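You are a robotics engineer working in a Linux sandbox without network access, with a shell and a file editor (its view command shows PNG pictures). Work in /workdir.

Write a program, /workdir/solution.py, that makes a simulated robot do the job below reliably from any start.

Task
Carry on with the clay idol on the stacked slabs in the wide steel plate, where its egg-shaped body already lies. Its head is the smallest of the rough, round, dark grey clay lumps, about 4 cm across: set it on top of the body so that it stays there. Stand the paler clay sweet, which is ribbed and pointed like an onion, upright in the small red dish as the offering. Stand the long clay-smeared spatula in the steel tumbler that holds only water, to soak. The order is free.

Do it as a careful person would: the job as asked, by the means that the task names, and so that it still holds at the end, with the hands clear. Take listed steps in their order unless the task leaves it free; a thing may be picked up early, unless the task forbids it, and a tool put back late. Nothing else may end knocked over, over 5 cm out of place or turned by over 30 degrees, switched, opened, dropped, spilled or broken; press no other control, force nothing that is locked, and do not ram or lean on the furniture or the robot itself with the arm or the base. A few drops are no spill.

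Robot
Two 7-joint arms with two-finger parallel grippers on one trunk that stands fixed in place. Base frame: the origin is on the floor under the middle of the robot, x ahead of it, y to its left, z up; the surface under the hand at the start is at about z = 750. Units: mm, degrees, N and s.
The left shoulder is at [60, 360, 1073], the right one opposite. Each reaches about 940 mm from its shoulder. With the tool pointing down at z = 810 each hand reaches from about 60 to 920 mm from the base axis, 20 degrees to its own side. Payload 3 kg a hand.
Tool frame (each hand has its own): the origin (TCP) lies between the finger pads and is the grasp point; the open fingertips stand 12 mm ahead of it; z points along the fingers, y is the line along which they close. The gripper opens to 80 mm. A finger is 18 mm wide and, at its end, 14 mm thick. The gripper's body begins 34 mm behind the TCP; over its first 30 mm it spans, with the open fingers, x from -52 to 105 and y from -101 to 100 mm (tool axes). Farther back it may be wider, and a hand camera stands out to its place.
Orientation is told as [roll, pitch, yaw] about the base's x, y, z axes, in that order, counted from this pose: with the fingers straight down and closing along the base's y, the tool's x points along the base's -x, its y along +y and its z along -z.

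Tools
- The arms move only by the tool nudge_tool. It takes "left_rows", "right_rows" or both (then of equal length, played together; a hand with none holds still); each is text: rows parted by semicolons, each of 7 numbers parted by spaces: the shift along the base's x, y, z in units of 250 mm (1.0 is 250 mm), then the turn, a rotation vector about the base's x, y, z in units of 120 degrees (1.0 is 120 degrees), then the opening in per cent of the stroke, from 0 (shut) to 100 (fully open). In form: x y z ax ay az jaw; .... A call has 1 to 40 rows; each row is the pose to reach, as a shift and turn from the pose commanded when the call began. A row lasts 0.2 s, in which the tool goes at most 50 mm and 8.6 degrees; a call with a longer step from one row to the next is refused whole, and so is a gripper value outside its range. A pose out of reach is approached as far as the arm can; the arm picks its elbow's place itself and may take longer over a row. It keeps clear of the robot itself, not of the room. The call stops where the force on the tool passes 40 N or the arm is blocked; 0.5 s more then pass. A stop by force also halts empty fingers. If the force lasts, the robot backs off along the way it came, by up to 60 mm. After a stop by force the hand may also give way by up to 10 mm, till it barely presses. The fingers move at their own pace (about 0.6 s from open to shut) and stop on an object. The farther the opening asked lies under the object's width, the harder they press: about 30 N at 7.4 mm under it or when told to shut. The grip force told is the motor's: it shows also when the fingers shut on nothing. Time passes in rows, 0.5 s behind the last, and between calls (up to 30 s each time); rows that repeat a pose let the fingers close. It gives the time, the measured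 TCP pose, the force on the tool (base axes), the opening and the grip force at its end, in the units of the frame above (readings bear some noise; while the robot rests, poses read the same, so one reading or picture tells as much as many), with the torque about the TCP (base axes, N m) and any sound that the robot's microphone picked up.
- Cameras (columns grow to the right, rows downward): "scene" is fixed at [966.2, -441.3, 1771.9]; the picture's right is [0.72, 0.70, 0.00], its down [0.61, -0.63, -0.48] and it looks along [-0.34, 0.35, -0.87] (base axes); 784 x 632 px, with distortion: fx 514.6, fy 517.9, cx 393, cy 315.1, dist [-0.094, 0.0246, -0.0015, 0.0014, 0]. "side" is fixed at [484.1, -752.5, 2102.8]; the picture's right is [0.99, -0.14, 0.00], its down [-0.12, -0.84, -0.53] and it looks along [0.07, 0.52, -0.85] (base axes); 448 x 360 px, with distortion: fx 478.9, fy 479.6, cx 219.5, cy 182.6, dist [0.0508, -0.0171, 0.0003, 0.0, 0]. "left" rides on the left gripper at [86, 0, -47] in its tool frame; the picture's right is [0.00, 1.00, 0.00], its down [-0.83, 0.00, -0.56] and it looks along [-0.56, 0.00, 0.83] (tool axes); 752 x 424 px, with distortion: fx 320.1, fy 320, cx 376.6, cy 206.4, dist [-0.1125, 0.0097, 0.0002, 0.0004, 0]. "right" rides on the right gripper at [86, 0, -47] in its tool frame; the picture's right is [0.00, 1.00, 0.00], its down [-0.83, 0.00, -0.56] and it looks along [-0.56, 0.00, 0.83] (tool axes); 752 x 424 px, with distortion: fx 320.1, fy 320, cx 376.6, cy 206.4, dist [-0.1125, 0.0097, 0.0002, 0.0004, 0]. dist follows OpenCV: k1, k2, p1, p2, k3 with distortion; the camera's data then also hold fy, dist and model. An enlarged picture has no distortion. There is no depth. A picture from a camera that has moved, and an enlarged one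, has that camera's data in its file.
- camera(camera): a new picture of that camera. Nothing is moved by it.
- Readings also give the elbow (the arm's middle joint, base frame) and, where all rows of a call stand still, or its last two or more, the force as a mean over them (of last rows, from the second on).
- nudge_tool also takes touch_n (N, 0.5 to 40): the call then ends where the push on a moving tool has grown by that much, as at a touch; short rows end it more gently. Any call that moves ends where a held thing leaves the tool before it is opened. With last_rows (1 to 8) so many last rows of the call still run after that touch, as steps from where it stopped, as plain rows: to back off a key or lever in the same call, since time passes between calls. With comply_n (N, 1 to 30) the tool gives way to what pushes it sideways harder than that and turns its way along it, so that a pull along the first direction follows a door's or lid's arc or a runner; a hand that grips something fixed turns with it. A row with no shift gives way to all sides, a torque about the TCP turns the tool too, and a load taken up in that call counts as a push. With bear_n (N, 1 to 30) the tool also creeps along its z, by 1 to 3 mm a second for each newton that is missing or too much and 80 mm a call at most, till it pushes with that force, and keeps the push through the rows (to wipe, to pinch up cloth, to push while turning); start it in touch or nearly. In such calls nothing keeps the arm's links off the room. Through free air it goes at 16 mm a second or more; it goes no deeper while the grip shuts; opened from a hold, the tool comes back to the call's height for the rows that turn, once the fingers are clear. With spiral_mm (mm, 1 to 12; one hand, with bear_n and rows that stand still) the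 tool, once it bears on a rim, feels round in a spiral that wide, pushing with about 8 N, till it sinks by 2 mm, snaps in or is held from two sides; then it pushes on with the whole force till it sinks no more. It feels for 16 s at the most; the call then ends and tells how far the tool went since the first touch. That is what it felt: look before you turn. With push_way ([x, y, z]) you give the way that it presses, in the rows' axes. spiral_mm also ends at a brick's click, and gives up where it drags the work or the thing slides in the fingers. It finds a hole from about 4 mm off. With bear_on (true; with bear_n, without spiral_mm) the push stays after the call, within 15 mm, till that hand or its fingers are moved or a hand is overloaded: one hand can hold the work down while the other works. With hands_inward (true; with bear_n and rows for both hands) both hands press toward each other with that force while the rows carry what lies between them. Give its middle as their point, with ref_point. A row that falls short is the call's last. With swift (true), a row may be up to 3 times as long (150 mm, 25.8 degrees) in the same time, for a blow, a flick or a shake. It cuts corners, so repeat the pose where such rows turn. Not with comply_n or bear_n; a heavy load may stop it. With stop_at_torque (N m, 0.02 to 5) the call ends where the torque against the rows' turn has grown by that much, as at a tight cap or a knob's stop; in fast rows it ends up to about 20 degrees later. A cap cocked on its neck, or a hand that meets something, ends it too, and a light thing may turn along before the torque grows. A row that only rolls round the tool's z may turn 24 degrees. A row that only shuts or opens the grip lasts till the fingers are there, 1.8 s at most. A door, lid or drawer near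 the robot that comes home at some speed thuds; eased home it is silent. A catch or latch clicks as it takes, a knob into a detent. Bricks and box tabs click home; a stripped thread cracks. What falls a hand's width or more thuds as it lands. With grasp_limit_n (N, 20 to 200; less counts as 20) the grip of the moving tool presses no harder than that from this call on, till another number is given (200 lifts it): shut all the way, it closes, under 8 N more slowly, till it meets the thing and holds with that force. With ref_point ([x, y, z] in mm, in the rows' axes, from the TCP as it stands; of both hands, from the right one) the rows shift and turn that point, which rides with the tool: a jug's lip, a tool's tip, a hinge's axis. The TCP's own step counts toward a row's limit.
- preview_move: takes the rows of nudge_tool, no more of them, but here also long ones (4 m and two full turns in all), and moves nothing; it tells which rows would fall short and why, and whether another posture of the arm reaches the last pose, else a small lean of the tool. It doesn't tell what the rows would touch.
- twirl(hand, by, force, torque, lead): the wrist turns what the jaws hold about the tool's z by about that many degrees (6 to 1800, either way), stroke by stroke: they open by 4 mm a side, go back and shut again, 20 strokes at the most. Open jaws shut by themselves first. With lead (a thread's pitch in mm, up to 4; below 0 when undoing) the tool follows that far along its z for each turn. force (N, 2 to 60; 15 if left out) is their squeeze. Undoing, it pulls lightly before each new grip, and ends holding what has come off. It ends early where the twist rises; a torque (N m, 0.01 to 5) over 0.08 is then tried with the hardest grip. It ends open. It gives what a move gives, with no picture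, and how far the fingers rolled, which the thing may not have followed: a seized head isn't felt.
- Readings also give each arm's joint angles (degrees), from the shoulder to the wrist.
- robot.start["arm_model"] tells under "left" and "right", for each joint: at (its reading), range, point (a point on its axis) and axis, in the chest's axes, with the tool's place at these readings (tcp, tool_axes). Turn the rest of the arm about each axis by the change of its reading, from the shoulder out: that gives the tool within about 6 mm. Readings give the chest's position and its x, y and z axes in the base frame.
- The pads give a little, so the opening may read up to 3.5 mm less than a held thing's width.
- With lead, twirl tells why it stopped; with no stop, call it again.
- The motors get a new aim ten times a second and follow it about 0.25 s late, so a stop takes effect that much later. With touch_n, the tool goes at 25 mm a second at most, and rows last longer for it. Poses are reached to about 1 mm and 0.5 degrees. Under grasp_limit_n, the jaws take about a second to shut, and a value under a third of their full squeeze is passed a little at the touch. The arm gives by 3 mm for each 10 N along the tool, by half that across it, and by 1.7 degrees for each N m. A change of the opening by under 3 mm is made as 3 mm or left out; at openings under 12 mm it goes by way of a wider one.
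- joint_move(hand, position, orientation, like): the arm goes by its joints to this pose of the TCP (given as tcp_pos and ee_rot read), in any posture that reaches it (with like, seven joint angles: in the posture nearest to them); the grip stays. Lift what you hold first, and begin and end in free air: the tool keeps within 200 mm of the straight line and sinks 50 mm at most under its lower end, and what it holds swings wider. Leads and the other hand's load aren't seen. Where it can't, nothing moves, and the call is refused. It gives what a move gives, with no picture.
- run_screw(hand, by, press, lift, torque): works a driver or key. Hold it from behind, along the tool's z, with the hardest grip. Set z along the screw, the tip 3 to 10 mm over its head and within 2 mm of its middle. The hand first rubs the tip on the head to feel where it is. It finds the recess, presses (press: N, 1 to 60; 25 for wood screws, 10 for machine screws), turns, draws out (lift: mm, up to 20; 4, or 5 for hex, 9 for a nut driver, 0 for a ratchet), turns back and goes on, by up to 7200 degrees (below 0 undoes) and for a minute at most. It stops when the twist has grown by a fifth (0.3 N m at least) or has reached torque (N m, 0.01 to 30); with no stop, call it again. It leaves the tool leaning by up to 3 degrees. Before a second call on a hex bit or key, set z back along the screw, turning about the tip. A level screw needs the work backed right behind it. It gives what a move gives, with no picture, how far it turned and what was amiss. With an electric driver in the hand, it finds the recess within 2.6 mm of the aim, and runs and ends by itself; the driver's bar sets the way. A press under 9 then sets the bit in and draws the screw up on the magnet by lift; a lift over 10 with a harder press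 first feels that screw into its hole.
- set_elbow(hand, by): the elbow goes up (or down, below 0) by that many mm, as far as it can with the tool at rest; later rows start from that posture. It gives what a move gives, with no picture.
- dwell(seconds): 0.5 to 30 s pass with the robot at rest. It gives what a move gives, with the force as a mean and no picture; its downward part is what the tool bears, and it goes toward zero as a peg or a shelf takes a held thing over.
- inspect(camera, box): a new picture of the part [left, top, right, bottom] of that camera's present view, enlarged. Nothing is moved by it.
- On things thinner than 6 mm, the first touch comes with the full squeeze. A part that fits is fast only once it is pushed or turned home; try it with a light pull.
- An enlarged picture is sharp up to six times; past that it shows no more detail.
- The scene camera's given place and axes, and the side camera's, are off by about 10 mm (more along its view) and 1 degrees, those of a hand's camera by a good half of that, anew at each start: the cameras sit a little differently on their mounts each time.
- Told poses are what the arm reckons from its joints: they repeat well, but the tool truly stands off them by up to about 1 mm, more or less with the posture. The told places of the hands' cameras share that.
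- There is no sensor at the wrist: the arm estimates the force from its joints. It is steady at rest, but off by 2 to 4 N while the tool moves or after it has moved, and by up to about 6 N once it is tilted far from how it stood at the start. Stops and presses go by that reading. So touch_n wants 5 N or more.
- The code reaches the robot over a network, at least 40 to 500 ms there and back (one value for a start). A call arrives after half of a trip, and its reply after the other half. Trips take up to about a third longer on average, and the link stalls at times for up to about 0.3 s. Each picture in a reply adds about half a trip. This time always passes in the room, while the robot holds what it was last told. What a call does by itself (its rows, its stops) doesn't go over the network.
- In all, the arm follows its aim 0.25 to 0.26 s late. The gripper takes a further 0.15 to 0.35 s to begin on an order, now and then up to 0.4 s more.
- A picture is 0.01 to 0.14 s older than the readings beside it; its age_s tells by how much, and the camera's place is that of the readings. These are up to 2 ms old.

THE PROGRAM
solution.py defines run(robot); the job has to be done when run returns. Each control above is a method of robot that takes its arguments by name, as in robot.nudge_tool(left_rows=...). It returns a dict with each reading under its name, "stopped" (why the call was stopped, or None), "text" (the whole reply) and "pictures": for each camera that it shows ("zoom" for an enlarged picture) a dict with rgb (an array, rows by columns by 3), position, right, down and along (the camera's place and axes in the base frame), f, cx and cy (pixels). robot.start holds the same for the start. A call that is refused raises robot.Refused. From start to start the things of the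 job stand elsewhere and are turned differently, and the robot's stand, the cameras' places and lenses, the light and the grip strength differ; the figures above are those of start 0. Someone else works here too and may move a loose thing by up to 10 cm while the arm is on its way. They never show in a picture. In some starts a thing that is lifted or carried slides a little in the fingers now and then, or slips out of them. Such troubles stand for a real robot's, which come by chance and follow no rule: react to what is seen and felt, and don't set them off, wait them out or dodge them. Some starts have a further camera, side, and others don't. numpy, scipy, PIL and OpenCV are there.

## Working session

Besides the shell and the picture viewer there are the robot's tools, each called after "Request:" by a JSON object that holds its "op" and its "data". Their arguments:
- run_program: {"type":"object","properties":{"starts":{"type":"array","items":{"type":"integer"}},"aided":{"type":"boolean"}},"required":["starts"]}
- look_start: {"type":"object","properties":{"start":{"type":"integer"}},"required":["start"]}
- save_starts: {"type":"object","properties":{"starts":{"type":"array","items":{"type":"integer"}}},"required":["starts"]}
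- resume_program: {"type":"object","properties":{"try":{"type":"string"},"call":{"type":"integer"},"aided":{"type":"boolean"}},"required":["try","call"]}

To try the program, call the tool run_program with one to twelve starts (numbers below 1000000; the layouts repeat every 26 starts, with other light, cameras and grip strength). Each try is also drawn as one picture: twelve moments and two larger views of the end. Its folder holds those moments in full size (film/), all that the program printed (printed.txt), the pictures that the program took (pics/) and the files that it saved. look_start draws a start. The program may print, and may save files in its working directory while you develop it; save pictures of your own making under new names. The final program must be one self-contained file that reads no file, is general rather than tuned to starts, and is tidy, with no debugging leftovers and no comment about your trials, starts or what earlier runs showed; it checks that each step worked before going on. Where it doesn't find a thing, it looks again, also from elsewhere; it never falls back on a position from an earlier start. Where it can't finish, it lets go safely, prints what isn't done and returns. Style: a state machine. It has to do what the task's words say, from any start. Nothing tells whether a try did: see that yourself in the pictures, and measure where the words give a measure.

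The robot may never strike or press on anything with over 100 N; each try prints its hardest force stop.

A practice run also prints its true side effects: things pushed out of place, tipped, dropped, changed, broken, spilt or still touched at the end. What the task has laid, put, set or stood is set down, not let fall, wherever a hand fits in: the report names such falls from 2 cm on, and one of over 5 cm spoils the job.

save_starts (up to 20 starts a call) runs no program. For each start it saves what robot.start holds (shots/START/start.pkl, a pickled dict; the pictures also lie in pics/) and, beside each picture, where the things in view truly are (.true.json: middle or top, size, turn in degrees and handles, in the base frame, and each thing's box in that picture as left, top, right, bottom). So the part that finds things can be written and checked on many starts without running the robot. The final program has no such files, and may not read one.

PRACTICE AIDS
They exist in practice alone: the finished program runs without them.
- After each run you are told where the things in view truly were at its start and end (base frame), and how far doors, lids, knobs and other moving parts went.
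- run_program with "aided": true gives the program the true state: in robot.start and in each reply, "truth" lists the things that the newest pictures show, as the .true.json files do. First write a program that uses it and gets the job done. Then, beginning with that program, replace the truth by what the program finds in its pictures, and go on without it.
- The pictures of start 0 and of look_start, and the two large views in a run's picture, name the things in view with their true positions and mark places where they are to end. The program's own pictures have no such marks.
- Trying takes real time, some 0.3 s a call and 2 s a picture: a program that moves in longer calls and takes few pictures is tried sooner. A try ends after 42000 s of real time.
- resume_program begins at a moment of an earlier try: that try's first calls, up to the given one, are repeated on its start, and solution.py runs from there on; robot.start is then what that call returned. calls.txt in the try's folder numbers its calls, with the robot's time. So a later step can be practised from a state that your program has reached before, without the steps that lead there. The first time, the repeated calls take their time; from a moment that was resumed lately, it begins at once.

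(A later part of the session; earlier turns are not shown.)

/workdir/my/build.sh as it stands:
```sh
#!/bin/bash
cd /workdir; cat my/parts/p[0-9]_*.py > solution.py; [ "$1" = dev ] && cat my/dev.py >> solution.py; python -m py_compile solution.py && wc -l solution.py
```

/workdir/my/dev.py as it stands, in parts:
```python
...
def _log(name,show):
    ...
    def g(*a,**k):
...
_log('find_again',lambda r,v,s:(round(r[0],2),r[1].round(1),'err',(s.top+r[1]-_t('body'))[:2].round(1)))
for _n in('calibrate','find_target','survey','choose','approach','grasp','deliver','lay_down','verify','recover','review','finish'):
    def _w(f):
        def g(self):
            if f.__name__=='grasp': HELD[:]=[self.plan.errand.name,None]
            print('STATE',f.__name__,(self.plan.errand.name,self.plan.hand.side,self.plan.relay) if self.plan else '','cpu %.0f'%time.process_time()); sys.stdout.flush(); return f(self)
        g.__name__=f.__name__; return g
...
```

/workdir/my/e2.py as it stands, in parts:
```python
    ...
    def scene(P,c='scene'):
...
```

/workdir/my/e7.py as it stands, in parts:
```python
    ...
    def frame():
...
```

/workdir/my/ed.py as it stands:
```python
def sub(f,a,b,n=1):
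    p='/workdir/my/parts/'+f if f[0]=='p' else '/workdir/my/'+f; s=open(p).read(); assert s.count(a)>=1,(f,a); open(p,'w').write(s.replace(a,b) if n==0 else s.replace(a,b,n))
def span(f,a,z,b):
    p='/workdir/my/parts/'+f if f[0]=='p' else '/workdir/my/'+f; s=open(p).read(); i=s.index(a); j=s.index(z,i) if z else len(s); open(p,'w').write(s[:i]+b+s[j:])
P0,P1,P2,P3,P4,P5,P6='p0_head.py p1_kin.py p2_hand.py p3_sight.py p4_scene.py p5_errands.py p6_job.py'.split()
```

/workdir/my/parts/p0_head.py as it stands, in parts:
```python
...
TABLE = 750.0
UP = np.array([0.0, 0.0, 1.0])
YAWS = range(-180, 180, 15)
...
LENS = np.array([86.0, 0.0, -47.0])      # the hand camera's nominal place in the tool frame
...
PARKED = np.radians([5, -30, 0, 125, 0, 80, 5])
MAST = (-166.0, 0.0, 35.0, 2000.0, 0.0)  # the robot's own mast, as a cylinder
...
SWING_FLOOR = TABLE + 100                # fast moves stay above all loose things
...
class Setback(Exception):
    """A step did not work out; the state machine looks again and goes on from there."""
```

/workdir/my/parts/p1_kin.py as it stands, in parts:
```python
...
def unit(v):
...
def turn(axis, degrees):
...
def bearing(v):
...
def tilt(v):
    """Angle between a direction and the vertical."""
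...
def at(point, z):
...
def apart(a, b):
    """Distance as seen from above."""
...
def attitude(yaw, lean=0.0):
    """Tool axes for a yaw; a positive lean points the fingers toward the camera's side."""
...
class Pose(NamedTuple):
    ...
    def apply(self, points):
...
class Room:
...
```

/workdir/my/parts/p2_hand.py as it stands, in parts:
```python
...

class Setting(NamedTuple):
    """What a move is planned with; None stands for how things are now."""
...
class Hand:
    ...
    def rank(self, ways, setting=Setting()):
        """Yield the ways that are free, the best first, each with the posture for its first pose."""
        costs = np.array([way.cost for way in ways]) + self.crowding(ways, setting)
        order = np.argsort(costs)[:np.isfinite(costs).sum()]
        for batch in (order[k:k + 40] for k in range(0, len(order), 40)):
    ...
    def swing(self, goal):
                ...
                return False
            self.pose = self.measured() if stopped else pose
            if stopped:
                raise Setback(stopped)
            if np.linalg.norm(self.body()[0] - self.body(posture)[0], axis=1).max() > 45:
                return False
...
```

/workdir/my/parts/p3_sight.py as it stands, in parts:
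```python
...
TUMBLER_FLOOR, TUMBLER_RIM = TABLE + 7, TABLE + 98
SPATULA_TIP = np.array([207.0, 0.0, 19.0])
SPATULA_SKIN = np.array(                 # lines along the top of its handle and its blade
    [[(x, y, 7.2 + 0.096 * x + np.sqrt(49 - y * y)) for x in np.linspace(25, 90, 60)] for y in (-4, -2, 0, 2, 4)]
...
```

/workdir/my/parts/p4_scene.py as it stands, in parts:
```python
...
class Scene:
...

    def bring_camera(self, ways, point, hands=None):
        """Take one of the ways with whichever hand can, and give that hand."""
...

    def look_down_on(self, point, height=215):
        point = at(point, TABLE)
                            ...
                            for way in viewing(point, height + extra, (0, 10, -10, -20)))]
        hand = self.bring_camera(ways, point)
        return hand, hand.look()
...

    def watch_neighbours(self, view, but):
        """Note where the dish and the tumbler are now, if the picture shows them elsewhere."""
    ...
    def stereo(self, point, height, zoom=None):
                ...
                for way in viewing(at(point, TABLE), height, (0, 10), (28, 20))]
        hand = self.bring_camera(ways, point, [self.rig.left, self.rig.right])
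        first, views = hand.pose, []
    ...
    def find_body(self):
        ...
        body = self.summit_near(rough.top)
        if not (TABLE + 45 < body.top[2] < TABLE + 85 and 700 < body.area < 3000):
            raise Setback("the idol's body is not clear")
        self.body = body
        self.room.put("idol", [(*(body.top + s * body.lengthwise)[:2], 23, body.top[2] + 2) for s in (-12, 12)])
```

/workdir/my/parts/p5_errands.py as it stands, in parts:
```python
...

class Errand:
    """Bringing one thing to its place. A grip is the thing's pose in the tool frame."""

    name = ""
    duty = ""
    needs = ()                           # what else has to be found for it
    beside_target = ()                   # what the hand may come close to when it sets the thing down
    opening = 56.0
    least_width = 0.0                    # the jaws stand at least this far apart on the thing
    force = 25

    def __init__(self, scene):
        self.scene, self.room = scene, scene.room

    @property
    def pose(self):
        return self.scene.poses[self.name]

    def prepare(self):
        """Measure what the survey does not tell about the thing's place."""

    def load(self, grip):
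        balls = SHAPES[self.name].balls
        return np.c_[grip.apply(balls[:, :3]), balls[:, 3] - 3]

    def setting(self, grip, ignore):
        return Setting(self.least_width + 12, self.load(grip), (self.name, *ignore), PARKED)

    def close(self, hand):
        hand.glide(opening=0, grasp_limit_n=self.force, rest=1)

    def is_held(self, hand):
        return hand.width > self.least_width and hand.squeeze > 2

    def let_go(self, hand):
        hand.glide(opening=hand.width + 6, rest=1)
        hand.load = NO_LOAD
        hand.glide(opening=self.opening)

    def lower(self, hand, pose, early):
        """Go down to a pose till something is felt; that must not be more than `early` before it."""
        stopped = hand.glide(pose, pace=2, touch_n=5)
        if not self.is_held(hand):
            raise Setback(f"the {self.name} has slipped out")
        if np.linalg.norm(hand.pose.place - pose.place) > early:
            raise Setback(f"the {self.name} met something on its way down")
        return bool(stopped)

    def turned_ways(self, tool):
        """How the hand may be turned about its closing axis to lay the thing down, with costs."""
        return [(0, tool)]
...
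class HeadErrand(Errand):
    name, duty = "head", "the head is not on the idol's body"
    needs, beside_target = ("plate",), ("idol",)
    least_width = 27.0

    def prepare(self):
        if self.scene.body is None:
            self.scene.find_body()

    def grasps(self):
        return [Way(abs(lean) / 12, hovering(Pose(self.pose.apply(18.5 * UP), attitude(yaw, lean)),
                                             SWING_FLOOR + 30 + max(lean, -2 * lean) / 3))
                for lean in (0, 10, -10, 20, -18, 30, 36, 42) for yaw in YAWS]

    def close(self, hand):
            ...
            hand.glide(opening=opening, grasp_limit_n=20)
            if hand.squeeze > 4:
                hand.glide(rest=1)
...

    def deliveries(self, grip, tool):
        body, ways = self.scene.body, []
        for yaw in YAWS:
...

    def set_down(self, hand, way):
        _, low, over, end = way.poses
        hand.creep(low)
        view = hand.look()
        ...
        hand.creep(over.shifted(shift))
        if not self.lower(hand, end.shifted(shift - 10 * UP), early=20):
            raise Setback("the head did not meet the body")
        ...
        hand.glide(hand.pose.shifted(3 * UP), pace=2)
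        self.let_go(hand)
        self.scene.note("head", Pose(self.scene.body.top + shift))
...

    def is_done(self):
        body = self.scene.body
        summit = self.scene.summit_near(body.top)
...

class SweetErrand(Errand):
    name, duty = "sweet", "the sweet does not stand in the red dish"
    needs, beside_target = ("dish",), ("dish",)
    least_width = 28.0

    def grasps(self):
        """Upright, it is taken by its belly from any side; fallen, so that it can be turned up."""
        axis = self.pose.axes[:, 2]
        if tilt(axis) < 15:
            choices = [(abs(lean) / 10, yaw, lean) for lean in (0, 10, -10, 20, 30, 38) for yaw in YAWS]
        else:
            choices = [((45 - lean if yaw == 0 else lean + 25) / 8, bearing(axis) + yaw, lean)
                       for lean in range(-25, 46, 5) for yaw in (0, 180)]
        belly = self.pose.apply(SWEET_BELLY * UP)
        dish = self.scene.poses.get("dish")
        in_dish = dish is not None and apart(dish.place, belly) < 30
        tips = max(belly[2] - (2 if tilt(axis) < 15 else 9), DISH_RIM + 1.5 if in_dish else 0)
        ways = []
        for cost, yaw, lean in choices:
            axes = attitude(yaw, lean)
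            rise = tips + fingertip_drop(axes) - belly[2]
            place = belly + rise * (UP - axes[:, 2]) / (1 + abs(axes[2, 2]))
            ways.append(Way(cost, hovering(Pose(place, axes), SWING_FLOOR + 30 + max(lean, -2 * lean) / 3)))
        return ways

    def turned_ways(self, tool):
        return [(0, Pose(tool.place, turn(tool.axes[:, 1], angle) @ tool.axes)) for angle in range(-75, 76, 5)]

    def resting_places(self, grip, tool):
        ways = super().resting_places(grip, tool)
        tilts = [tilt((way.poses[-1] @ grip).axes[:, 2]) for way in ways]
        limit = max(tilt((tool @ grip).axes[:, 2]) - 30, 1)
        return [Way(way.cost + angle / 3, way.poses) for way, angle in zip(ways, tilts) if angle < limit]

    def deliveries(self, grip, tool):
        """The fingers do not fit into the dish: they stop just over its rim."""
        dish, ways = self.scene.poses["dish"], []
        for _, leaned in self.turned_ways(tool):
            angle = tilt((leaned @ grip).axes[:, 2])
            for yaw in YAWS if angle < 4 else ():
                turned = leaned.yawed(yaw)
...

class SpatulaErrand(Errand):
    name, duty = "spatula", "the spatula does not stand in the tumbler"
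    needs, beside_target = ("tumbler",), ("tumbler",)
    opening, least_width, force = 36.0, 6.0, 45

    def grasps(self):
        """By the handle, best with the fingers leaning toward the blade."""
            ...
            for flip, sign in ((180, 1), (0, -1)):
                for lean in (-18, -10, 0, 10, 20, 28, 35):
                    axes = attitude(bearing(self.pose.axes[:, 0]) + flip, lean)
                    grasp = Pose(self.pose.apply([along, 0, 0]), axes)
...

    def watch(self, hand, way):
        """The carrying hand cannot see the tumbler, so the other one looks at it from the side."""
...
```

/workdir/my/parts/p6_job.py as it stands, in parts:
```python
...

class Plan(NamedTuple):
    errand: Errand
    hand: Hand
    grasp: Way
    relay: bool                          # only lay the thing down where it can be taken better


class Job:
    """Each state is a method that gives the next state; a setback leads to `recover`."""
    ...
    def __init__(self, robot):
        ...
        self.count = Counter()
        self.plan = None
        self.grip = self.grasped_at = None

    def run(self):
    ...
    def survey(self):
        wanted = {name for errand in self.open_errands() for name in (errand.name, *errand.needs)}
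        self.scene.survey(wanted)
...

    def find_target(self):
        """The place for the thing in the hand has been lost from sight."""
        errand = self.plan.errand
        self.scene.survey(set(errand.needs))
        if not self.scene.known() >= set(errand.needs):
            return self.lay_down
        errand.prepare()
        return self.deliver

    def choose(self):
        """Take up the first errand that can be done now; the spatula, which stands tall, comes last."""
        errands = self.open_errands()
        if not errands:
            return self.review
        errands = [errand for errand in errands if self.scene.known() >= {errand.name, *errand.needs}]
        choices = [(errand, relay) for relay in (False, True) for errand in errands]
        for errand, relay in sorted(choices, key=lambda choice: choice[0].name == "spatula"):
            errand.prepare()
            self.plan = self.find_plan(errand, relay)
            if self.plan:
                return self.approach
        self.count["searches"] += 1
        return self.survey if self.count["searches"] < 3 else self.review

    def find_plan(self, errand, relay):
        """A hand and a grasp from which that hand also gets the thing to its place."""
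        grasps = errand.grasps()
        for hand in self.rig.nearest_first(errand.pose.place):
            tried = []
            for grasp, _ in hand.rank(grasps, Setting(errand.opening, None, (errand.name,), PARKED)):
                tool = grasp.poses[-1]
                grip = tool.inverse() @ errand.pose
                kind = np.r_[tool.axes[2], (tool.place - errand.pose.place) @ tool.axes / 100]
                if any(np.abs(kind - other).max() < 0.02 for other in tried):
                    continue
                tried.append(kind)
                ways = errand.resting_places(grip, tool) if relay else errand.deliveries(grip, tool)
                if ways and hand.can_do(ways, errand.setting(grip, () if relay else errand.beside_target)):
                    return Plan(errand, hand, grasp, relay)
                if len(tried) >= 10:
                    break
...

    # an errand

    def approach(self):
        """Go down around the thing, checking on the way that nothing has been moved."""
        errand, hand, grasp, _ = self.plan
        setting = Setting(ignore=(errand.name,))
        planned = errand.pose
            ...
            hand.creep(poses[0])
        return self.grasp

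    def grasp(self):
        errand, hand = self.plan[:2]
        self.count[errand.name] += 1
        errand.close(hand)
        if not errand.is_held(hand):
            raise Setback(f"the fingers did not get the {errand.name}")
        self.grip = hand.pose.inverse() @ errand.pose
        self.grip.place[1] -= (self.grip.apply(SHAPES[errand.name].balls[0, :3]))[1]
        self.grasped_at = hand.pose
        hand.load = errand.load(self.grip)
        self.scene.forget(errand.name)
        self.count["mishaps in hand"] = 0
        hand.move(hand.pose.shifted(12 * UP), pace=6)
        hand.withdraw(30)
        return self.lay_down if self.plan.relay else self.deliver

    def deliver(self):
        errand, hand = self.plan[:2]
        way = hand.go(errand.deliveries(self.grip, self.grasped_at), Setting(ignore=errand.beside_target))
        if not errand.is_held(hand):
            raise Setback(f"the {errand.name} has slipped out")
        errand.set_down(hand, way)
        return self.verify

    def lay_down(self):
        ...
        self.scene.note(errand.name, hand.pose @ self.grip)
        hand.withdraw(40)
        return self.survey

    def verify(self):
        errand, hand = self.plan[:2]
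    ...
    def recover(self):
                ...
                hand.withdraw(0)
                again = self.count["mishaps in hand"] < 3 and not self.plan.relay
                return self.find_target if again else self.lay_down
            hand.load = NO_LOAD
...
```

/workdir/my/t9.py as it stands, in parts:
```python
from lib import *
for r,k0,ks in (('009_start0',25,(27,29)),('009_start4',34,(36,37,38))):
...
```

```bash
cd /workdir; python - <<'E'
import sys; sys.path.insert(0,'my')
from ed import *
# ---------------- scene
span(P4,'    def bring_camera(','    def look_down_on(','''    def bring_camera(self, ways, hands):
        """Take one of the ways with the first hand that can, and give that hand.

        While a thing is held, the holding hand does the looking.
        """
        for hand in [hand for hand in hands if len(hand.load)] or hands:
            if hand.can_do(ways, Setting(beside=PARKED)):
                hand.other.park()
                if hand.try_to_go(ways):
                    return hand
        raise Setback("no camera can be brought there")

''')
sub(P4,"self.bring_camera(ways, point)","self.bring_camera(ways, self.rig.nearest_first(point))")
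sub(P4,"self.bring_camera(ways, point, [self.rig.left, self.rig.right])","self.bring_camera(ways, self.rig.hands)")
sub(P4,'''    def watch_neighbours(''','''    def keep_track(self, view, name):
        """Make sure by a new picture where the dish or the tumbler stands."""
        if not (self.follow(view, name) or self.take_best(name, [view], self.poses[name].place, margin=0.1)):
            raise Setback(f"the {name} is not where it was")

    def watch_neighbours(''')
span(P4,'        if not (TABLE + 45 < body.top[2]','        self.body = body','''        if not (TABLE + 45 < body.top[2] < TABLE + 85 and 700 < body.area < 3000):
            raise Setback("the idol's body is not clear")
''')

# ---------------- errands
span(P5,'class Errand:','    def load(','''class Errand:
    """Bringing one thing to its place. A grip is the thing's pose in the tool frame."""

    name = ""
    duty = ""
    needs = ""                           # what else has to be found for it
    target = ""                          # what it is set on or into
    opening = 56.0
    least_width = 0.0                    # the jaws stand at least this far apart on the thing
    force = 25

    def __init__(self, scene):
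        self.scene, self.room = scene, scene.room

    @property
    def pose(self):
        return self.scene.poses[self.name]

    def prepare(self):
        """Measure what the survey does not tell about the thing's place."""

    def find_place(self):
        """Look once more for the target near where it was. Tells whether it is there."""
        place = self.scene.poses[self.target].place
        return self.scene.take_best(self.target, [self.scene.look_down_on(place, 270)[1]], place)

    def seems_done(self):
        return False

    def purposes(self):
        """What a grasp may be for, the best first."""
        return "deliver", "relay"

''')
span(P5,'    def setting(','    def close(','')
sub(P5,'''        stopped = hand.glide(pose, pace=2, touch_n=5)
''','''        hand.glide(pose, pace=2, touch_n=5)
''')
sub(P5,'''        return bool(stopped)
''','')
sub(P5,'''    needs, beside_target = ("plate",), ("idol",)
''','''    needs, target = "plate", "idol"
''')
sub(P5,'''            self.scene.find_body()

''','''            self.scene.find_body()

    def find_place(self):
        self.prepare()
        return True

''')
sub(P5,'hand.squeeze > 4:','hand.squeeze > 4.8:',0)
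span(P5,'    def set_down(self, hand, way):\n        _, low','        hand.creep(low)','''    def set_down(self, hand, way, grip):
        _, low, over, end = way.poses
''')
span(P5,'        if not self.lower(hand, end.shifted(shift - 10','        self.let_go(hand)','''        self.lower(hand, end.shifted(shift - 5 * UP), early=13)
        hand.glide(hand.pose.shifted(-3 * UP), pace=2, rest=3)
        hand.glide(hand.pose.shifted(2 * UP), pace=2)
''')
span(P5,'class SweetErrand(','    def turned_ways(self, tool):\n        return [(0, Pose','''class SweetErrand(Errand):
    name, duty = "sweet", "the sweet does not stand in the red dish"
    needs = target = "dish"
    least_width = 28.0
    TIPS = 12.3                          # the fingertips' height on it: just over its widest part

    @property
    def opening(self):
        return 74.0 if self.leans_in_dish() else 56.0

    def in_dish(self):
        poses = self.scene.poses
        return (poses.keys() >= {"sweet", "dish"}
                and apart(self.pose.apply(SWEET_BELLY * UP), poses["dish"].place) < 22)

    def seems_done(self):
        return self.in_dish() and tilt(self.pose.axes[:, 2]) < 15

    def leans_in_dish(self):
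        return self.in_dish() and tilt(self.pose.axes[:, 2]) < 60

    def purposes(self):
        return ("straighten",) if self.leans_in_dish() else super().purposes()

    def grasps(self):
        """Upright, it is taken by its belly from any side; fallen, so that it can be turned up.

        Where it leans in the dish, the jaws come down around it in the plane of its lean.
        """
        axis = self.pose.axes[:, 2]
        belly = self.pose.apply(SWEET_BELLY * UP)
        if self.leans_in_dish():
            choices = [(abs(lean) / 10, bearing(axis) + yaw, lean) for lean in (0, 10, 20) for yaw in (-90, 90)]
            belly, tips = at(self.scene.poses["dish"].place, DISH_RIM + 14), DISH_RIM + 3
        elif tilt(axis) < 15:
            choices = [(abs(lean) / 10, yaw, lean) for lean in (0, 10, -10, 20, 30, 38) for yaw in YAWS]
            tips = TABLE + self.TIPS
        else:
            choices = [((45 - lean if yaw == 0 else lean + 25) / 8, bearing(axis) + yaw, lean)
                       for lean in range(-25, 46, 5) for yaw in (0, 180)]
            tips = max(belly[2] - 9, DISH_RIM + 1.5 if self.in_dish() else 0)
        ways = []
        for cost, yaw, lean in choices:
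            axes = attitude(yaw, lean)
            rise = tips + fingertip_drop(axes) - belly[2]
            place = belly + rise * (UP - axes[:, 2]) / (1 + abs(axes[2, 2]))
            ways.append(Way(cost, hovering(Pose(place, axes), SWING_FLOOR + 30 + max(lean, -2 * lean) / 3)))
        return ways

    def straighten(self, hand):
        """The closing jaws push its point back to the middle of the dish."""
        for opening in (*range(66, 33, -4), 45, 60):
            hand.glide(opening=opening, grasp_limit_n=20)

''')
span(P5,'    def set_down(self, hand, way):\n        planned = self.scene.poses["dish"]','class SpatulaErrand','''    def set_down(self, hand, way, grip):
        planned = self.scene.poses["dish"].place
        for pose in way.poses[1:3]:
            self.scene.keep_track(hand.look(), "dish")
            shift = self.scene.poses["dish"].place - planned
            if not hand.can_glide([pose.shifted(shift), way.poses[-1].shifted(shift)], Setting(target=("dish",))):
                raise Setback("the way to the dish is not free")
            hand.creep(pose.shifted(shift))
        self.lower(hand, way.poses[-1].shifted(shift), early=8)
        self.let_go(hand)
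        self.scene.note("sweet", Pose(at(planned + shift, DISH_FLOOR)))
        hand.move(hand.pose.backed(40), pace=10)

    def is_done(self):
        self.scene.forget("sweet")
        self.scene.examine(self.scene.poses["dish"].place, {"sweet"})
        return self.seems_done()


''')
sub(P5,'''    needs, beside_target = ("tumbler",), ("tumbler",)
''','''    needs = target = "tumbler"
''')
sub(P5,'''    opening, least_width, force = 36.0, 6.0, 45
''','''    opening, least_width, force = 36.0, 6.0, 45
    first_sight = None                   # how it looked in the hand when it was taken
''')
sub(P5,'''                for lean in (-18, -10, 0, 10, 20, 28, 35):
''','''                for lean in (-18, -10, 0, 10, 20, 28, 35)[:7 if along <= 60 else 5]:
''')
span(P5,'    def deliveries(self, grip, tool):\n        """Blade first','    def watch(','''    def close(self, hand):
        super().close(hand)
        self.first_sight = hand.look()

    def deliveries(self, grip, tool):
        """Blade first, leaning a little, straight down the middle of the tumbler to its floor."""
        tumbler, ways = self.scene.poses["tumbler"].place, []
        for cost, pitch in ((0, 81), (0.3, 75), (0.5, 88)):
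            for yaw in YAWS:
                axes = turn(UP, yaw) @ turn([0, 1, 0], pitch)
                blade = Pose(at(tumbler - axes @ SPATULA_BLADE, 0), axes)
                end = resting("spatula", blade, TUMBLER_FLOOR + 1) @ grip.inverse()
                ways.append(Way(cost, [end.shifted(115 * UP), end.shifted(60 * UP), end]))
        return ways

''')
span(P5,'    def watch(','    def is_done(self):\n        """Its handle','''    def post_watch(self, hand, end):
        """The carrying hand cannot see the tumbler, so the other one looks at it from the side."""
        mouth = self.scene.poses["tumbler"].apply(SHAPES["tumbler"].parts[0])
        lowered = hand.follow(hand.posture[None], stack([hand.pose]), stack([end]), Setting())[0][0]
        carrier = np.c_[hand.body()][:-len(hand.load)]
        ways = [way for distance in (270, 340, 420)
                for way in viewing(mouth.mean(axis=0), distance, (35, 45, 25), (0, -12, 10))
                if not passes(way.poses[0].apply(LENS), unit(mouth - way.poses[0].apply(LENS)), carrier).any()]
        for _, (_, posture) in zip(range(12), hand.other.rank(ways)):
            if hand.other.clearance(posture[None], Setting(beside=lowered))[0] > 0 and hand.other.travel(posture):
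                return
        raise Setback("the other hand cannot watch the tumbler")

    def set_down(self, hand, way, grip):
        planned = self.scene.poses["tumbler"].place
        self.post_watch(hand, way.poses[-1])
        self.scene.keep_track(hand.other.look(), "tumbler")
        likeness, slid = find_slide(self.first_sight, hand.look(), grip)
        if likeness < 0.45:
            raise Setback("the spatula has shifted in the fingers")
        tumbler = self.scene.poses["tumbler"].place
        over, inside, end = (pose.shifted(tumbler - planned) @ grip @ slid.inverse() for pose in way.poses)
        if not hand.can_glide([over, inside, end], Setting(target=("tumbler",))):
            raise Setback("the way to the tumbler is not free")
        hand.creep(over)
        hand.creep(inside)
        self.scene.keep_track(hand.other.look(), "tumbler")
        if apart(self.scene.poses["tumbler"].place, tumbler) > 12:
            raise Setback("the tumbler has moved")
        hand.creep(end.shifted(22 * UP))
        self.lower(hand, end, early=18)
        self.let_go(hand)
        hand.move(hand.pose.backed(60), pace=10)
        self.room.put("spatula", [(*tumbler[:2], 85, TUMBLER_RIM + 95)])
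        hand.withdraw(70)

''')
sub(P3,"SPATULA_TIP = np.array([207.0, 0.0, 19.0])\n","SPATULA_BLADE = np.array([166.0, 0.0, 10.0])     # its middle\n")

# ---------------- job
span(P6,'class Plan(','class Job:','''class Plan(NamedTuple):
    errand: Errand
    hand: Hand
    grasp: Way
    purpose: str                         # a relay only lays the thing where it can be taken better


''')
sub(P6,'''        self.plan = None
        self.grip =''','''        self.plan = None
        self.failed = []                 # plans that met with a setback
        self.grip =''')
sub(P6,"(errand.name, *errand.needs)}","(errand.name, errand.needs)}")
span(P6,'    def find_target(','    # an errand','''    def find_target(self):
        """The thing is still in the hand after a setback: look for its place again."""
        return self.deliver if self.plan.errand.find_place() else self.lay_down

    def choose(self):
        """Take up the first errand that can be done now; the spatula, which stands tall, comes last."""
        self.done += [errand for errand in self.open_errands() if errand.seems_done()]
        if not self.open_errands():
            return self.review
        for errand in self.open_errands():
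            if self.scene.known() >= {errand.name, errand.needs}:
                errand.prepare()
                for purpose in errand.purposes():
                    self.plan = self.find_plan(errand, purpose)
                    if self.plan:
                        return self.approach
        self.count["searches"] += 1
        return self.survey if self.count["searches"] < 3 else self.review

    def find_plan(self, errand, purpose):
        """A hand and a grasp from which that hand also gets the thing to its place."""
        failed = [plan for plan in self.failed if plan.errand is errand and plan.purpose == purpose]
        grasps = [Way(way.cost + 2 * sum(alike(way, plan.grasp) for plan in failed), way.poses)
                  for way in errand.grasps()]
        hands = self.rig.nearest_first(errand.midway(purpose))
        for hand in sorted(hands, key=lambda hand: sum(plan.hand is hand for plan in failed) // 2):
            tried = []
            for grasp, _ in hand.rank(grasps, Setting(errand.opening, beside=PARKED, ignore=(errand.name,))):
                tool = grasp.poses[-1]
                kind = np.r_[tool.axes[2], (tool.place - errand.pose.place) @ tool.axes / 100]
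                if all(np.abs(kind - other).max() > 0.02 for other in tried):
                    if self.can_follow_up(errand, hand, tool, purpose):
                        return Plan(errand, hand, grasp, purpose)
                    tried.append(kind)
                if len(tried) >= 10:
                    break
        return None

    def can_follow_up(self, errand, hand, tool, purpose):
        grip = tool.inverse() @ errand.pose
        setting = Setting(errand.least_width + 12, errand.load(grip), PARKED, (errand.name,), spare=3.0)
        if purpose == "deliver":
            return hand.can_do(errand.deliveries(grip, tool), setting._replace(target=(errand.target,)))
        return purpose == "straighten" or hand.can_do(errand.resting_places(grip, tool), setting)

''')
sub(P6,'''        errand, hand, grasp, _ = self.plan
''','''        errand, hand, grasp, purpose = self.plan
''')
sub(P6,'''        return self.grasp

''','''        self.count[errand.name] += 1
        return self.straighten if purpose == "straighten" else self.grasp

    def straighten(self):
        errand, hand = self.plan[:2]
        errand.straighten(hand)
        hand.withdraw(40)
        return self.verify

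''')
sub(P6,'''        self.count[errand.name] += 1
        errand.close(hand)''','''        errand.close(hand)''')
sub(P6,"return self.lay_down if self.plan.relay else self.deliver","return self.deliver if self.plan.purpose == \"deliver\" else self.lay_down")
sub(P6,"Setting(ignore=errand.beside_target))","Setting(target=(errand.target,)))")
sub(P6,'''        errand.set_down(hand, way)
''','''        errand.set_down(hand, way, self.grip)
        hand.withdraw(0)
''')
sub(P6,'''        errand, hand = self.plan[:2]
        hand.withdraw(0)
        self.rig.call("dwell", seconds=2)
''','''        errand, self.plan = self.plan.errand, None
        self.rig.call("dwell", seconds=2)
''')
sub(P6,'''        hand.withdraw(40)
        return self.survey
''','''        hand.withdraw(40)
        self.plan = None
        return self.survey
''')
sub(P6,'''                again = self.count["mishaps in hand"] < 3 and not self.plan.relay
''','''                again = self.count["mishaps in hand"] < 3 and self.plan.purpose == "deliver"
''')
sub(P6,'''            errand, hand = self.plan[:2]
            if len(hand.load) and errand''','''            errand, hand = self.plan[:2]
            if not any(plan is self.plan for plan in self.failed):
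                self.failed.append(self.plan)
            if len(hand.load) and errand''')
sub(P5,'''    def load(self, grip):''','''    def midway(self, purpose):
        """The middle of the way that the thing has to go."""
        goal = self.scene.plate if self.needs == "plate" else self.scene.poses[self.target].place
        return (self.pose.place + goal) / 2 if purpose == "deliver" else self.pose.place

    def load(self, grip):''')
sub(P2,'''class Setting(''','''def alike(way, other):
    a, b = way.poses[-1], other.poses[-1]
    return np.linalg.norm(a.place - b.place) < 12 and np.abs(a.axes - b.axes).max() < 0.3


class Setting(''')
sub(P2,'''        costs = np.array([way.cost for way in ways]) + self.crowding(ways, setting)
''','''        if not ways:
            return
        costs = np.array([way.cost for way in ways]) + self.crowding(ways, setting)
''')
sub('dev.py',"self.plan.relay","self.plan.purpose")
sub('dev.py',"'approach','grasp',","'approach','straighten','grasp',")
sub('dev.py',"for _n in(","_log('find_slide',lambda r,a,b,g:(round(r[0],2),(r[1].apply([207,0,19])-g.apply([207,0,19])).round(1)))\nfor _n in(")
E
my/build.sh dev; python - <<'E'
import pickle,json
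s=pickle.load(open('/workdir/shots/0/start.pkl','rb')); print([k for k in s]); import glob; print(glob.glob('/workdir/shots/0/**',recursive=True))
t=json.load(open(glob.glob('/workdir/shots/0/pics/*scene*true.json')[0])); print(type(t)); 
for x in (t if isinstance(t,list) else t.get('things',t)): 
    print(str(x)[:170])
E
```

```text
1974 solution.py
['stopped', 'text', 't', 'left_tcp_pos', 'left_ee_rot', 'left_contact_force', 'left_torque', 'left_width', 'left_grip_force', 'left_joint angles', 'left_elbow', 'right_tcp_pos', 'right_ee_rot', 'right_contact_force', 'right_torque', 'right_width', 'right_grip_force', 'right_joint angles', 'right_elbow', 'chest position', 'chest axes', 'pictures', 'arm_model']
['/workdir/shots/0/', '/workdir/shots/0/start.pkl', '/workdir/shots/0/pics', '/workdir/shots/0/pics/000_scene.png', '/workdir/shots/0/pics/000_left.json', '/workdir/shots/0/pics/000_left.png', '/workdir/shots/0/pics/000_side.true.json', '/workdir/shots/0/pics/000_scene.json', '/workdir/shots/0/pics/000_scene.true.json', '/workdir/shots/0/pics/000_right.true.json', '/workdir/shots/0/pics/000_right.png', '/workdir/shots/0/pics/000_left.true.json', '/workdir/shots/0/pics/000_side.json', '/workdir/shots/0/pics/000_right.json', '/workdir/shots/0/pics/000_side.png']
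<class 'dict'>
{'name': 'small stock lump', 'centre': [445.0, -70.0, 766.0], 'corners': [[465.0, -82.0, 771.0], [456.0, -50.0, 769.0], [425.0, -56.0, 766.0], [438.0, -91.0, 772.0]], 'to
{'name': 'clay ball', 'centre': [730.0, 6.0, 797.0], 'corners': [[760.0, 19.0, 794.0], [700.0, 28.0, 794.0], [697.0, -6.0, 799.0], [766.0, -12.0, 799.0]], 'top_z': 817.0,
{'name': 'dry clay modak', 'centre': [360.0, 118.0, 772.0], 'size': [39.0, 39.0, 45.0], 'yaw': 121.0, 'tilt': 0, 'foot_top_z': [750.0, 795.0], 'box': [364, 212, 380, 229]
{'name': 'red diya', 'top': [379.0, -317.0, 756.0], 'size': [35.0, 35.0], 'yaw': 121.0}
{'name': 'clay spatula', 'centre': [410.0, 381.0, 765.0], 'size': [207.0, 27.0, 40.0], 'yaw': 133.0, 'tilt': 13, 'foot_top_z': [723.0, 807.0], 'box': [449, 146, 459, 208]
{'name': 'rinsing tumbler', 'centre': [468.0, -138.0, 799.0], 'size': [70.0, 68.0, 98.0], 'yaw': -2.0, 'tilt': 0, 'foot_top_z': [750.0, 848.0], 'box': [304, 277, 339, 325
{'name': 'yellow flower bunch', 'centre': [809.0, 421.0, 1105.0], 'size': [203.0, 241.0, 686.0], 'yaw': -90.0, 'tilt': 1, 'foot_top_z': [761.0, 1449.0], 'box': [618, -19,
{'name': 'small steel bowl', 'centre': [668.0, 298.0, 768.0], 'size': [108.0, 105.0, 37.0], 'yaw': -90.0, 'tilt': 0, 'foot_top_z': [750.0, 787.0], 'box': [492, 224, 538, 
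{'name': 'string lights lead', 'centre': [428.0, 535.0, 1170.0], 'corners': [[463.0, 548.0, 1060.0], [463.0, 548.0, 1051.0], [348.0, 522.0, 1146.0], [348.0, 522.0, 1146.0
{'name': 'tall vase', 'centre': [809.0, 438.0, 963.0], 'size': [132.0, 132.0, 427.0], 'yaw': -90.0, 'tilt': 0, 'foot_top_z': [750.0, 1177.0], 'box': [563, 103, 691, 270]}
{'name': 'newspaper sheet', 'centre': [675.0, -345.0, 750.0], 'corners': [[818.0, -498.0, 750.0], [801.0, -178.0, 751.0], [532.0, -192.0, 750.0], [549.0, -512.0, 751.0]],
{'name': 'red lamp dish', 'centre': [379.0, -317.0, 762.0], 'size': [72.0, 68.0, 24.0], 'yaw': 121.0, 'tilt': 0, 'foot_top_z': [750.0, 774.0], 'box': [222, 321, 254, 351]
{'name': 'socket switch', 'centre': [350.0, 533.0, 1022.0], 'handles': [[350.0, 528.0, 1034.0]], 'moves': 'turns', 'axis': [1.0, 0.0, 0.0], 'pivot': [350.0, 535.0, 1022.0
{'name': 'small clay slab', 'centre': [730.0, 6.0, 774.0], 'corners': [[771.0, 30.0, 779.0], [700.0, 66.0, 777.0], [684.0, -15.0, 778.0], [754.0, -52.0, 775.0]], 'top_z':
{'name': 'large clay slab', 'centre': [732.0, 24.0, 761.0], 'corners': [[801.0, 91.0, 758.0], [697.0, 124.0, 758.0], [670.0, -50.0, 762.0], [768.0, -70.0, 758.0]], 'top_z
{'name': 'wide steel plate', 'centre': [721.0, 26.0, 759.0], 'size': [320.0, 320.0, 19.0], 'yaw': -90.0, 'tilt': 0, 'foot_top_z': [750.0, 769.0], 'box': [385, 272, 530, 4
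```

```bash
cd /workdir/my; python - <<'E'
from ed import *
sub('sim.py',"from lib import *","exec(open('/workdir/my/lib.py').read())")
sub('sim.py',"W.plate=c('plate')","W.plate=W.body+[-9,19,0]")
sub('sim.py',"except Exception: traceback.print_exc(file=buf)","except Exception: print('not done ERR',' '.join(traceback.format_exc().split()[-22:]))")
E
time python sim.py "range(2)" "[0]" v
```

```text
0/0 sw:r10 he:r42 sp:l35 116 21 [927, 923, 1296] [3, 3, 2] [] 
1/0 sw:r0 he:l0 sp:r28 114 26 [925, 912, 1058] [2, 1, 4] [] 
n 2 with setbacks 0 not done 0 relays 0 cpu 24.0 26
real	0m33.147s
user	0m47.744s
sys	0m0.234s
```

```bash
cd /workdir/my; time python sim.py "range(2,26)" "[0]" v
```

```text
2/0 sw:r0 he:r0 sp:r*18 sp:r35 148 39 [1050, 936, 1034] [3, 2, 5] [] 
3/0 sw:r0 he:l0 sp:l35 109 21 [955, 912, 1018] [3, 1, 3] [] 
4/0 sw:r0 he:r0 sp:r35 119 30 [1075, 936, 1034] [3, 2, 3] [] 
5/0 sw:r0 he:l0 sp:l35 106 20 [925, 913, 1049] [2, 1, 1] [] 
6/0 sw:r20 he:r0 sp:l35 113 19 [927, 936, 1018] [2, 2, 3] [] 
7/0 sw:l10 he:r0 sp:l35 113 21 [927, 936, 1018] [2, 2, 2] [] 
8/0 sw:r0 he:l20 sp:l*18 sp:l35 127 24 [926, 911, 1059] [2, 1, 5] [] 
9/0 sw:l10 he:l18 sp:l35 109 18 [905, 912, 1018] [1, 1, 2] [] 
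10/0 sw:r20 he:l0 sp:l35 106 19 [926, 912, 1018] [2, 1, 3] [] 
11/0 sw:r0 he:r20 sp:l35 114 21 [953, 930, 1034] [2, 2, 3] [] 
12/0 sw:r20 he:r0 sp:l35 111 19 [927, 947, 1058] [2, 2, 4] [] 
13/0 sw:r0 he:r0 sp:l35 120 25 [927, 936, 1018] [4, 2, 3] [] 
14/0 sw:r0 he:r0 sp:l20 115 22 [924, 936, 1250] [3, 2, 2] [] 
15/0 sw:r0 he:l0 sp:l0 112 19 [957, 913, 1076] [2, 1, 4] [] 
16/0 sw:r10 he:l0 86 18 [956, 913] [3, 1] ['1x not done: the spatula does not stand in the tumbler'] {'head': [395, -20], 'sweet': [367, 206], 'dish': [393, -407], 'tumbler': [273, -13], 'spatula': [233, 560]}
17/0 sw:r30 he:l0 sp:l18 sp:r35 148 49 [927, 912, 1060] [3, 1, 21] ['3x deliver: the other hand cannot watch the tumbler'] 
18/0 sw:r0 he:r42 sp:l35 115 20 [928, 923, 1024] [3, 4, 3] [] 
19/0 sw:r0 he:r0 sp:l20 117 21 [927, 936, 1018] [4, 2, 5] [] 
20/0 sw:r10 he:r30 sp:l35 113 17 [926, 929, 1018] [2, 3, 3] [] 
21/0 sw:l20 he:r42 sp:l20 115 18 [927, 938, 1029] [2, 4, 3] [] 
22/0 sw:r10 he:l0 sp:l35 111 39 [927, 913, 1018] [4, 1, 2] [] 
23/0 sw:r20 he:l0 sp:r35 108 20 [916, 913, 1058] [2, 1, 3] [] 
24/0 sw:r0 he:r0 sp:r*20 sp:r28 144 23 [953, 936, 1026] [2, 2, 5] [] 
25/0 sw:r0 he:l0 sp:l10 108 18 [926, 912, 1184] [2, 1, 4] [] 
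n 24 with setbacks 2 not done 1 relays 3 cpu 23.0 49
real	5m17.828s
user	9m20.411s
sys	0m0.540s
```

```bash
cd /workdir/my; cat > s2.py <<'E'
import sys; args=sys.argv[1:]; __name__='x'
exec(open('/workdir/my/sim.py').read())
fp=Job.find_plan
def fp2(self,e,purpose):
    if e.name==args[0]:
        print(purpose,'spatula',e.pose.place.round(),round(bearing(e.pose.axes[:,0])),'wall',self.rig.room.wall,'target',self.scene.poses[e.target].place.round(),file=sys.stderr)
        for h in self.rig.hands:
            G=e.grasps(); st=Setting(e.opening,beside=PARKED,ignore=(e.name,)); c=h.crowding(G,st)
            ok=list(h.rank(G,st)); d=lambda w:(round(e.pose.inverse().apply(w.poses[-1].place)[0]),round(np.degrees(np.arcsin((e.pose.axes.T@w.poses[-1].axes)[0,2]))),int(np.sign((e.pose.axes.T@w.poses[-1].axes)[0,0])))
            print(' ',h.side,'uncrowded',np.isfinite(c).sum(),'of',len(G),'reach',[(*d(w),int(self.can_follow_up(e,h,w.poses[-1],purpose))) for w,_ in ok[:14]],file=sys.stderr)
        raise SystemExit
    return fp(self,e,purpose)
Job.find_plan=fp2
for a in args[1:]:
    try: one(tuple(map(int,a.split('/'))))
    except SystemExit: pass
E
python s2.py spatula 2/0 16/0 24/0 8/0 17/0
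```

```text
deliver spatula [403. 492. 750.] -128 wall 548.0 target [ 375. -152.  750.]
  left uncrowded 27 of 48 reach []
  right uncrowded 30 of 48 reach [(75, -18, 1, 0), (88, -18, 1, 0)]
deliver spatula [233. 560. 750.] -49 wall 598.0 target [273. -13. 750.]
  left uncrowded 15 of 48 reach []
  right uncrowded 12 of 48 reach []
deliver spatula [417. 462. 750.] -143 wall 548.0 target [ 332. -124.  750.]
  left uncrowded 38 of 48 reach []
  right uncrowded 39 of 48 reach [(75, -20, -1, 0), (60, -35, -1, 0), (88, -10, -1, 0), (75, -18, 1, 0), (88, -20, -1, 0), (88, -18, 1, 0), (88, -10, 1, 0)]
deliver spatula [483. 584. 750.] -110 wall 598.0 target [383. -99. 750.]
  left uncrowded 9 of 48 reach [(88, -18, 1, 0)]
  right uncrowded 9 of 48 reach []
deliver spatula [512. 515. 750.] -102 wall 648.0 target [342.  72. 750.]
  left uncrowded 48 of 48 reach [(60, 18, -1, 1), (60, 20, 1, 1), (60, 10, -1, 1), (75, 18, -1, 1), (60, 10, 1, 1), (75, 20, 1, 1), (60, 0, -1, 1), (45, 10, -1, 1), (75, 10, -1, 1), (60, 0, 1, 0), (88, 18, -1, 1), (45, 10, 1, 1), (75, 10, 1, 1), (88, 20, 1, 1)]
  right uncrowded 48 of 48 reach []
```

```bash
cd /workdir/my; cat > s3.py <<'E'
import sys; args=sys.argv[1:]; __name__='x'
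exec(open('/workdir/my/sim.py').read())
fp=Job.find_plan
def parts(h,q,st):
    centres,radii=h.chain.balls(q,h.carried(st)); o={}
    o['room']=h.room_gaps(centres,radii,st); o['mast']=post_gap(centres,radii,MAST)
    g=np.full(centres.shape[:2],999.); col=(*h.chain.shoulder[:2],100,h.chain.shoulder[2]+70,0); g[:,8:]=post_gap(centres[:,8:],radii[8:],col); o['col']=g
    g=np.full(centres.shape[:2],999.); tool=slice(len(h.chain.link_of),None)
    for k in range(7): g[:,tool]=np.minimum(g[:,tool],np.linalg.norm(centres[:,tool]-centres[:,k:k+1],axis=2)-radii[tool]-radii[k])
    o['self']=g
    return {k:(int(v[0].min()),int(v[0].argmin())) for k,v in o.items() if v[0].min()<15}
def fp2(self,e,purpose):
    if e.name==args[0]:
        h=self.rig.left; G=e.grasps(); st=Setting(e.opening,beside=PARKED,ignore=(e.name,)); c=h.crowding(G,st)
        d=lambda w:(round(e.pose.inverse().apply(w.poses[-1].place)[0]),round(np.degrees(np.arcsin((e.pose.axes.T@w.poses[-1].axes)[0,2]))),int(np.sign((e.pose.axes.T@w.poses[-1].axes)[0,0])))
        for w,cc in zip(G,c):
            if not np.isfinite(cc) or d(w)[0]<75: continue
            s=h.chain.seeds(w.poses[0].place); q,ok=h.chain.solve(s,stack([w.poses[0]]*len(s)),24)
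            if not ok.any(): print(d(w),'unreached',file=sys.stderr); continue
            q=q[ok]; cl=h.clearance(q,st); k=cl.argmax()
            print(d(w),ok.sum(),round(cl[k]),np.degrees(q[k]).round().astype(int),parts(h,q[k:k+1],st),file=sys.stderr)
        raise SystemExit
    return fp(self,e,purpose)
Job.find_plan=fp2
for a in args[1:]:
    try: one(tuple(map(int,a.split('/'))))
    except SystemExit: pass
E
python s3.py spatula 16/0 24/0; python -c "
import pickle; s=pickle.load(open('/workdir/shots/0/start.pkl','rb')); print(s['arm_model']['left']['range'])"
```

```text
[[-164.0, 164.0], [-99.0, 99.0], [-164.0, 164.0], [6.0, 174.0], [-164.0, 164.0], [-33.0, 179.0], [-209.0, 119.0]](75, -18, 1) unreached
(75, -10, 1) unreached
(75, 0, 1) unreached
(75, -20, -1) unreached
(88, -18, 1) unreached
(88, -10, 1) unreached
(88, 0, 1) unreached
(88, 10, 1) unreached
(88, 0, -1) unreached
(88, -10, -1) unreached
(88, -20, -1) unreached
(75, -18, 1) unreached
(75, -10, 1) unreached
(75, 0, 1) unreached
(75, 10, 1) 2 -11 [ 103   46 -106  162   57   63  -17] {'room': (-11, 20)}
(75, 18, -1) 10 -17 [ -42  -15   30  161   19   50 -171] {'room': (-16, 16)}
(75, 10, -1) 1 -217 [-126   58  100  162  -60   66 -113] {'room': (-217, 5)}
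(75, 0, -1) unreached
(75, -10, -1) unreached
(75, -20, -1) unreached
(88, -18, 1) unreached
(88, -10, 1) unreached
(88, 0, 1) unreached
(88, 10, 1) unreached
(88, 20, 1) 14 -14 [ 115   23 -124  161   32   57   -1] {'room': (-13, 25)}
(88, 18, -1) 4 -9 [ -62  -24   53  162   32   55 -181] {'room': (-9, 16)}
(88, 10, -1) unreached
(88, 0, -1) unreached
(88, -10, -1) unreached
(88, -20, -1) unreached
```

```bash
cd /workdir; cat > my/x2.py <<'E'


def run(robot):
    rig=Rig(robot); h=rig.left; rig.room.wall=648; Rig.call=lambda s,c,**a:(setattr(s,'reply',{**s.reply,**getattr(s.robot,c)(**a)}),s.reply['stopped'])[1]
    h.chain.limits[3,1]=np.radians(173)
    for r,lean in ((350,0),(325,0),(300,0),(280,0),(300,-15)):
      for sw in (0,35):
        P=Pose(np.array([60+r,360,890.]),attitude(0,lean))
        q,ok=h.chain.solve(np.radians([[-0.75*sw,-20,sw,150,0,50,0]]),stack([P]),40)
        if not ok[0]: print(r,lean,sw,'no ik'); continue
        pose=P; angles = Rotation.from_matrix(pose.axes @ FINGERS_DOWN).as_euler("xyz", degrees=True)
        try:
            rig.call("joint_move", hand='left', position=pose.place.tolist(), orientation=angles.tolist(), like=np.degrees(q[0]).tolist()); h.pose=h.measured()
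            a=np.degrees(h.posture).round().astype(int); s=h.glide(P.shifted(-70*UP)); 
            print(r,lean,'want',np.degrees(q[0]).round().astype(int),'got',a,'down',(h.measured().place-P.place).round(),np.degrees(h.posture).round().astype(int)[3],s); h.pose=h.measured(); h.glide(P)
        except robot.Refused as e: print(r,lean,np.degrees(q[0]).round().astype(int),'refused',str(e)[:130])
        h.pose=h.measured()
E
my/build.sh; cat my/x2.py >> solution.py
```

```text
1908 solution.py
```

Request:
{"op": "run_program", "data": {"starts": [9], "aided": true}}

```text
start 9: the program ran to its end; ended at 19 s after 12 calls; force stops 0; side effects: none; picture: runs/013_start9/film.png
truly, at the start (base frame, mm): small stock lump middle [395.0, -20.0, 766.0]; clay ball middle [680.0, 56.0, 797.0]; dry clay modak middle [344.0, 276.0, 772.0], turned 13.0 degrees; red diya top [331.0, -155.0, 756.0], turned 35.0 degrees; clay spatula middle [397.0, 477.0, 765.0], turned 97.0 degrees; rinsing tumbler middle [304.0, -22.0, 799.0], turned -53.0 degrees; yellow flower bunch middle [759.0, 471.0, 1105.0], turned -90.0 degrees; string lights lead middle [378.0, 585.0, 1170.0]; string lights plug middle [300.0, 585.0, 1110.0], turned 0.0 degrees; tall vase middle [759.0, 488.0, 963.0], turned -90.0 degrees; socket switch middle [300.0, 583.0, 1022.0], turned to 8.0 degrees (shut -8.0, open 8.0); small steel bowl middle [618.0, 348.0, 768.0], turned -90.0 degrees
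truly, at the end (base frame, mm): small stock lump middle [395.0, -20.0, 766.0]; clay ball middle [680.0, 56.0, 797.0]; dry clay modak middle [344.0, 276.0, 772.0], turned 13.0 degrees; red diya top [331.0, -155.0, 756.0], turned 35.0 degrees; clay spatula middle [397.0, 477.0, 765.0], turned 97.0 degrees; rinsing tumbler middle [304.0, -22.0, 799.0], turned -53.0 degrees; small steel bowl middle [618.0, 348.0, 768.0], turned -90.0 degrees; socket switch middle [300.0, 583.0, 1022.0], turned to 8.0 degrees (shut -8.0, open 8.0); string lights plug middle [300.0, 585.0, 1110.0], turned 0.0 degrees; string lights lead middle [378.0, 585.0, 1170.0]; tall vase middle [759.0, 488.0, 963.0], turned -90.0 degrees; wide steel plate middle [671.0, 75.0, 759.0], turned -90.0 degrees; large clay slab middle [682.0, 74.0, 761.0]; small clay slab middle [680.0, 56.0, 774.0]
truly, parts that move: socket switch turns from -8 (shut) to 8 (open) degrees: 8 at the start, 8 to 8 on the way, 8 at the end
350 0 want [  0 -13   0 165   0  27   0] got [ -1 -13   1 165   0  28   0] down [  0.  -1. -70.] 164 None
350 0 want [-24 -14  27 165  13  28  -9] got [-22 -14  25 165  12  28  -9] down [  1.   0. -69.] 164 None
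325 0 want [  0 -17   0 169   0  27   0] got [  0 -17   0 170   0  27   0] down [  0.  -0. -70.] 169 None
325 0 want [-21 -18  25 169  16  29 -11] got [-20 -18  24 169  16  28 -11] down [ -0.   0. -70.] 169 None
300 0 0 no ik
300 0 35 no ik
280 0 0 no ik
280 0 35 no ik
300 -15 0 no ik
300 -15 35 no ik
```

```bash
cd /workdir; grep -n "163\|165\|168" my/*.py my/parts_old/* | cut -c1-170 | head; grep -h -o "^[0-9.]* joint.*\[[^]]*\]$" runs/00[7-9]*/log.txt runs/01[01]*/log.txt 2>/dev/null | sed -E 's/.*\[([^]]*)\]$/\1/' | awk '{print $4}' | sort -n | tail -3; grep -l -i "refused\|fall short\|short" runs/*/printed.txt | head
```

```text
my/keys.py:1:KEYS= {(589.1, 227.5, 1099.3): 0, (608.9, 213.5, 1060.9): 1, (511.9, 147.8, 1148.9): 2, (515.0, 240.4, 1137.5): 3, (523.3, 155.7, 1126.5): 4, (618.9, 323.6, 
my/sim.py:76:                if B[:,0].min()>W.bounds[0]+r and B[:,1].max()<W.bounds[1]-r-5 and np.linalg.norm(B[:,:2]-W.plate[:2],axis=1).min()>165+r and all(np.linalg.n
my/parts_old/p1_kin.py:61:        self.limits[3] = np.clip(self.limits[3], *np.radians([38, 163]))
163
163
163
```

```bash
cd /workdir/my; python - <<'E'
from ed import *
sub(P1,'''        self.limits[3] = np.clip(self.limits[3], *np.radians([38, 163]))
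''','''        self.limits[3] = np.radians([38, model["range"][3][1] - 2])
''')
sub(P2,'''        self.pose = self.measured() if stopped else pose
        return stopped

    def move(''','''        if not stopped and np.linalg.norm(self.measured().place - pose.place) > 7:
            stopped = f"the {self.side} arm falls short"
        self.pose = self.measured() if stopped else pose
        return stopped

    def move(''')
E
time python sim.py "[0,2,8,14,16,17,24,25]" "[0]" v; python s3.py spatula 16/0
```

```text
0/0 sw:r0 he:r42 sp:l35 113 19 [915, 923, 1296] [2, 3, 2] [] 
2/0 sw:r0 he:r0 sp:r*18 sp:r35 148 27 [925, 936, 1034] [2, 2, 5] [] 
8/0 sw:r0 he:l20 sp:l*18 sp:l35 129 22 [926, 911, 1018] [2, 1, 5] [] 
14/0 sw:r0 he:r0 sp:l20 117 20 [924, 936, 1250] [3, 2, 2] [] 
16/0 sw:r0 he:l0 84 14 [925, 913] [2, 1] ['1x not done: the spatula does not stand in the tumbler'] {'head': [395, -20], 'sweet': [367, 206], 'dish': [393, -407], 'tumbler': [273, -13], 'spatula': [233, 560]}
17/0 sw:r20 he:l0 sp:l18 sp:r35 144 42 [911, 912, 1060] [1, 1, 21] ['3x deliver: the other hand cannot watch the tumbler'] 
24/0 sw:r0 he:r0 sp:l*35 sp:r35 144 23 [925, 936, 1058] [2, 2, 7] [] 
25/0 sw:r0 he:l0 sp:l10 106 19 [926, 912, 1327] [2, 1, 3] [] 
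n 8 with setbacks 2 not done 1 relays 3 cpu 23.0 42
real	1m50.410s
user	3m8.318s
sys	0m0.384s
(75, -18, 1) unreached
(75, -10, 1) unreached
(75, 0, 1) unreached
(75, -20, -1) 1 -38 [-159   39  126  172  -60   61  -29] {'room': (-38, 5), 'col': (-19, 10)}
(88, -18, 1) unreached
(88, -10, 1) unreached
(88, 0, 1) unreached
(88, 10, 1) unreached
(88, 0, -1) unreached
(88, -10, -1) unreached
(88, -20, -1) 2 -17 [ 12 -31 -40 172 -51  53 -33] {'room': (-17, 56), 'col': (-11, 10)}
```

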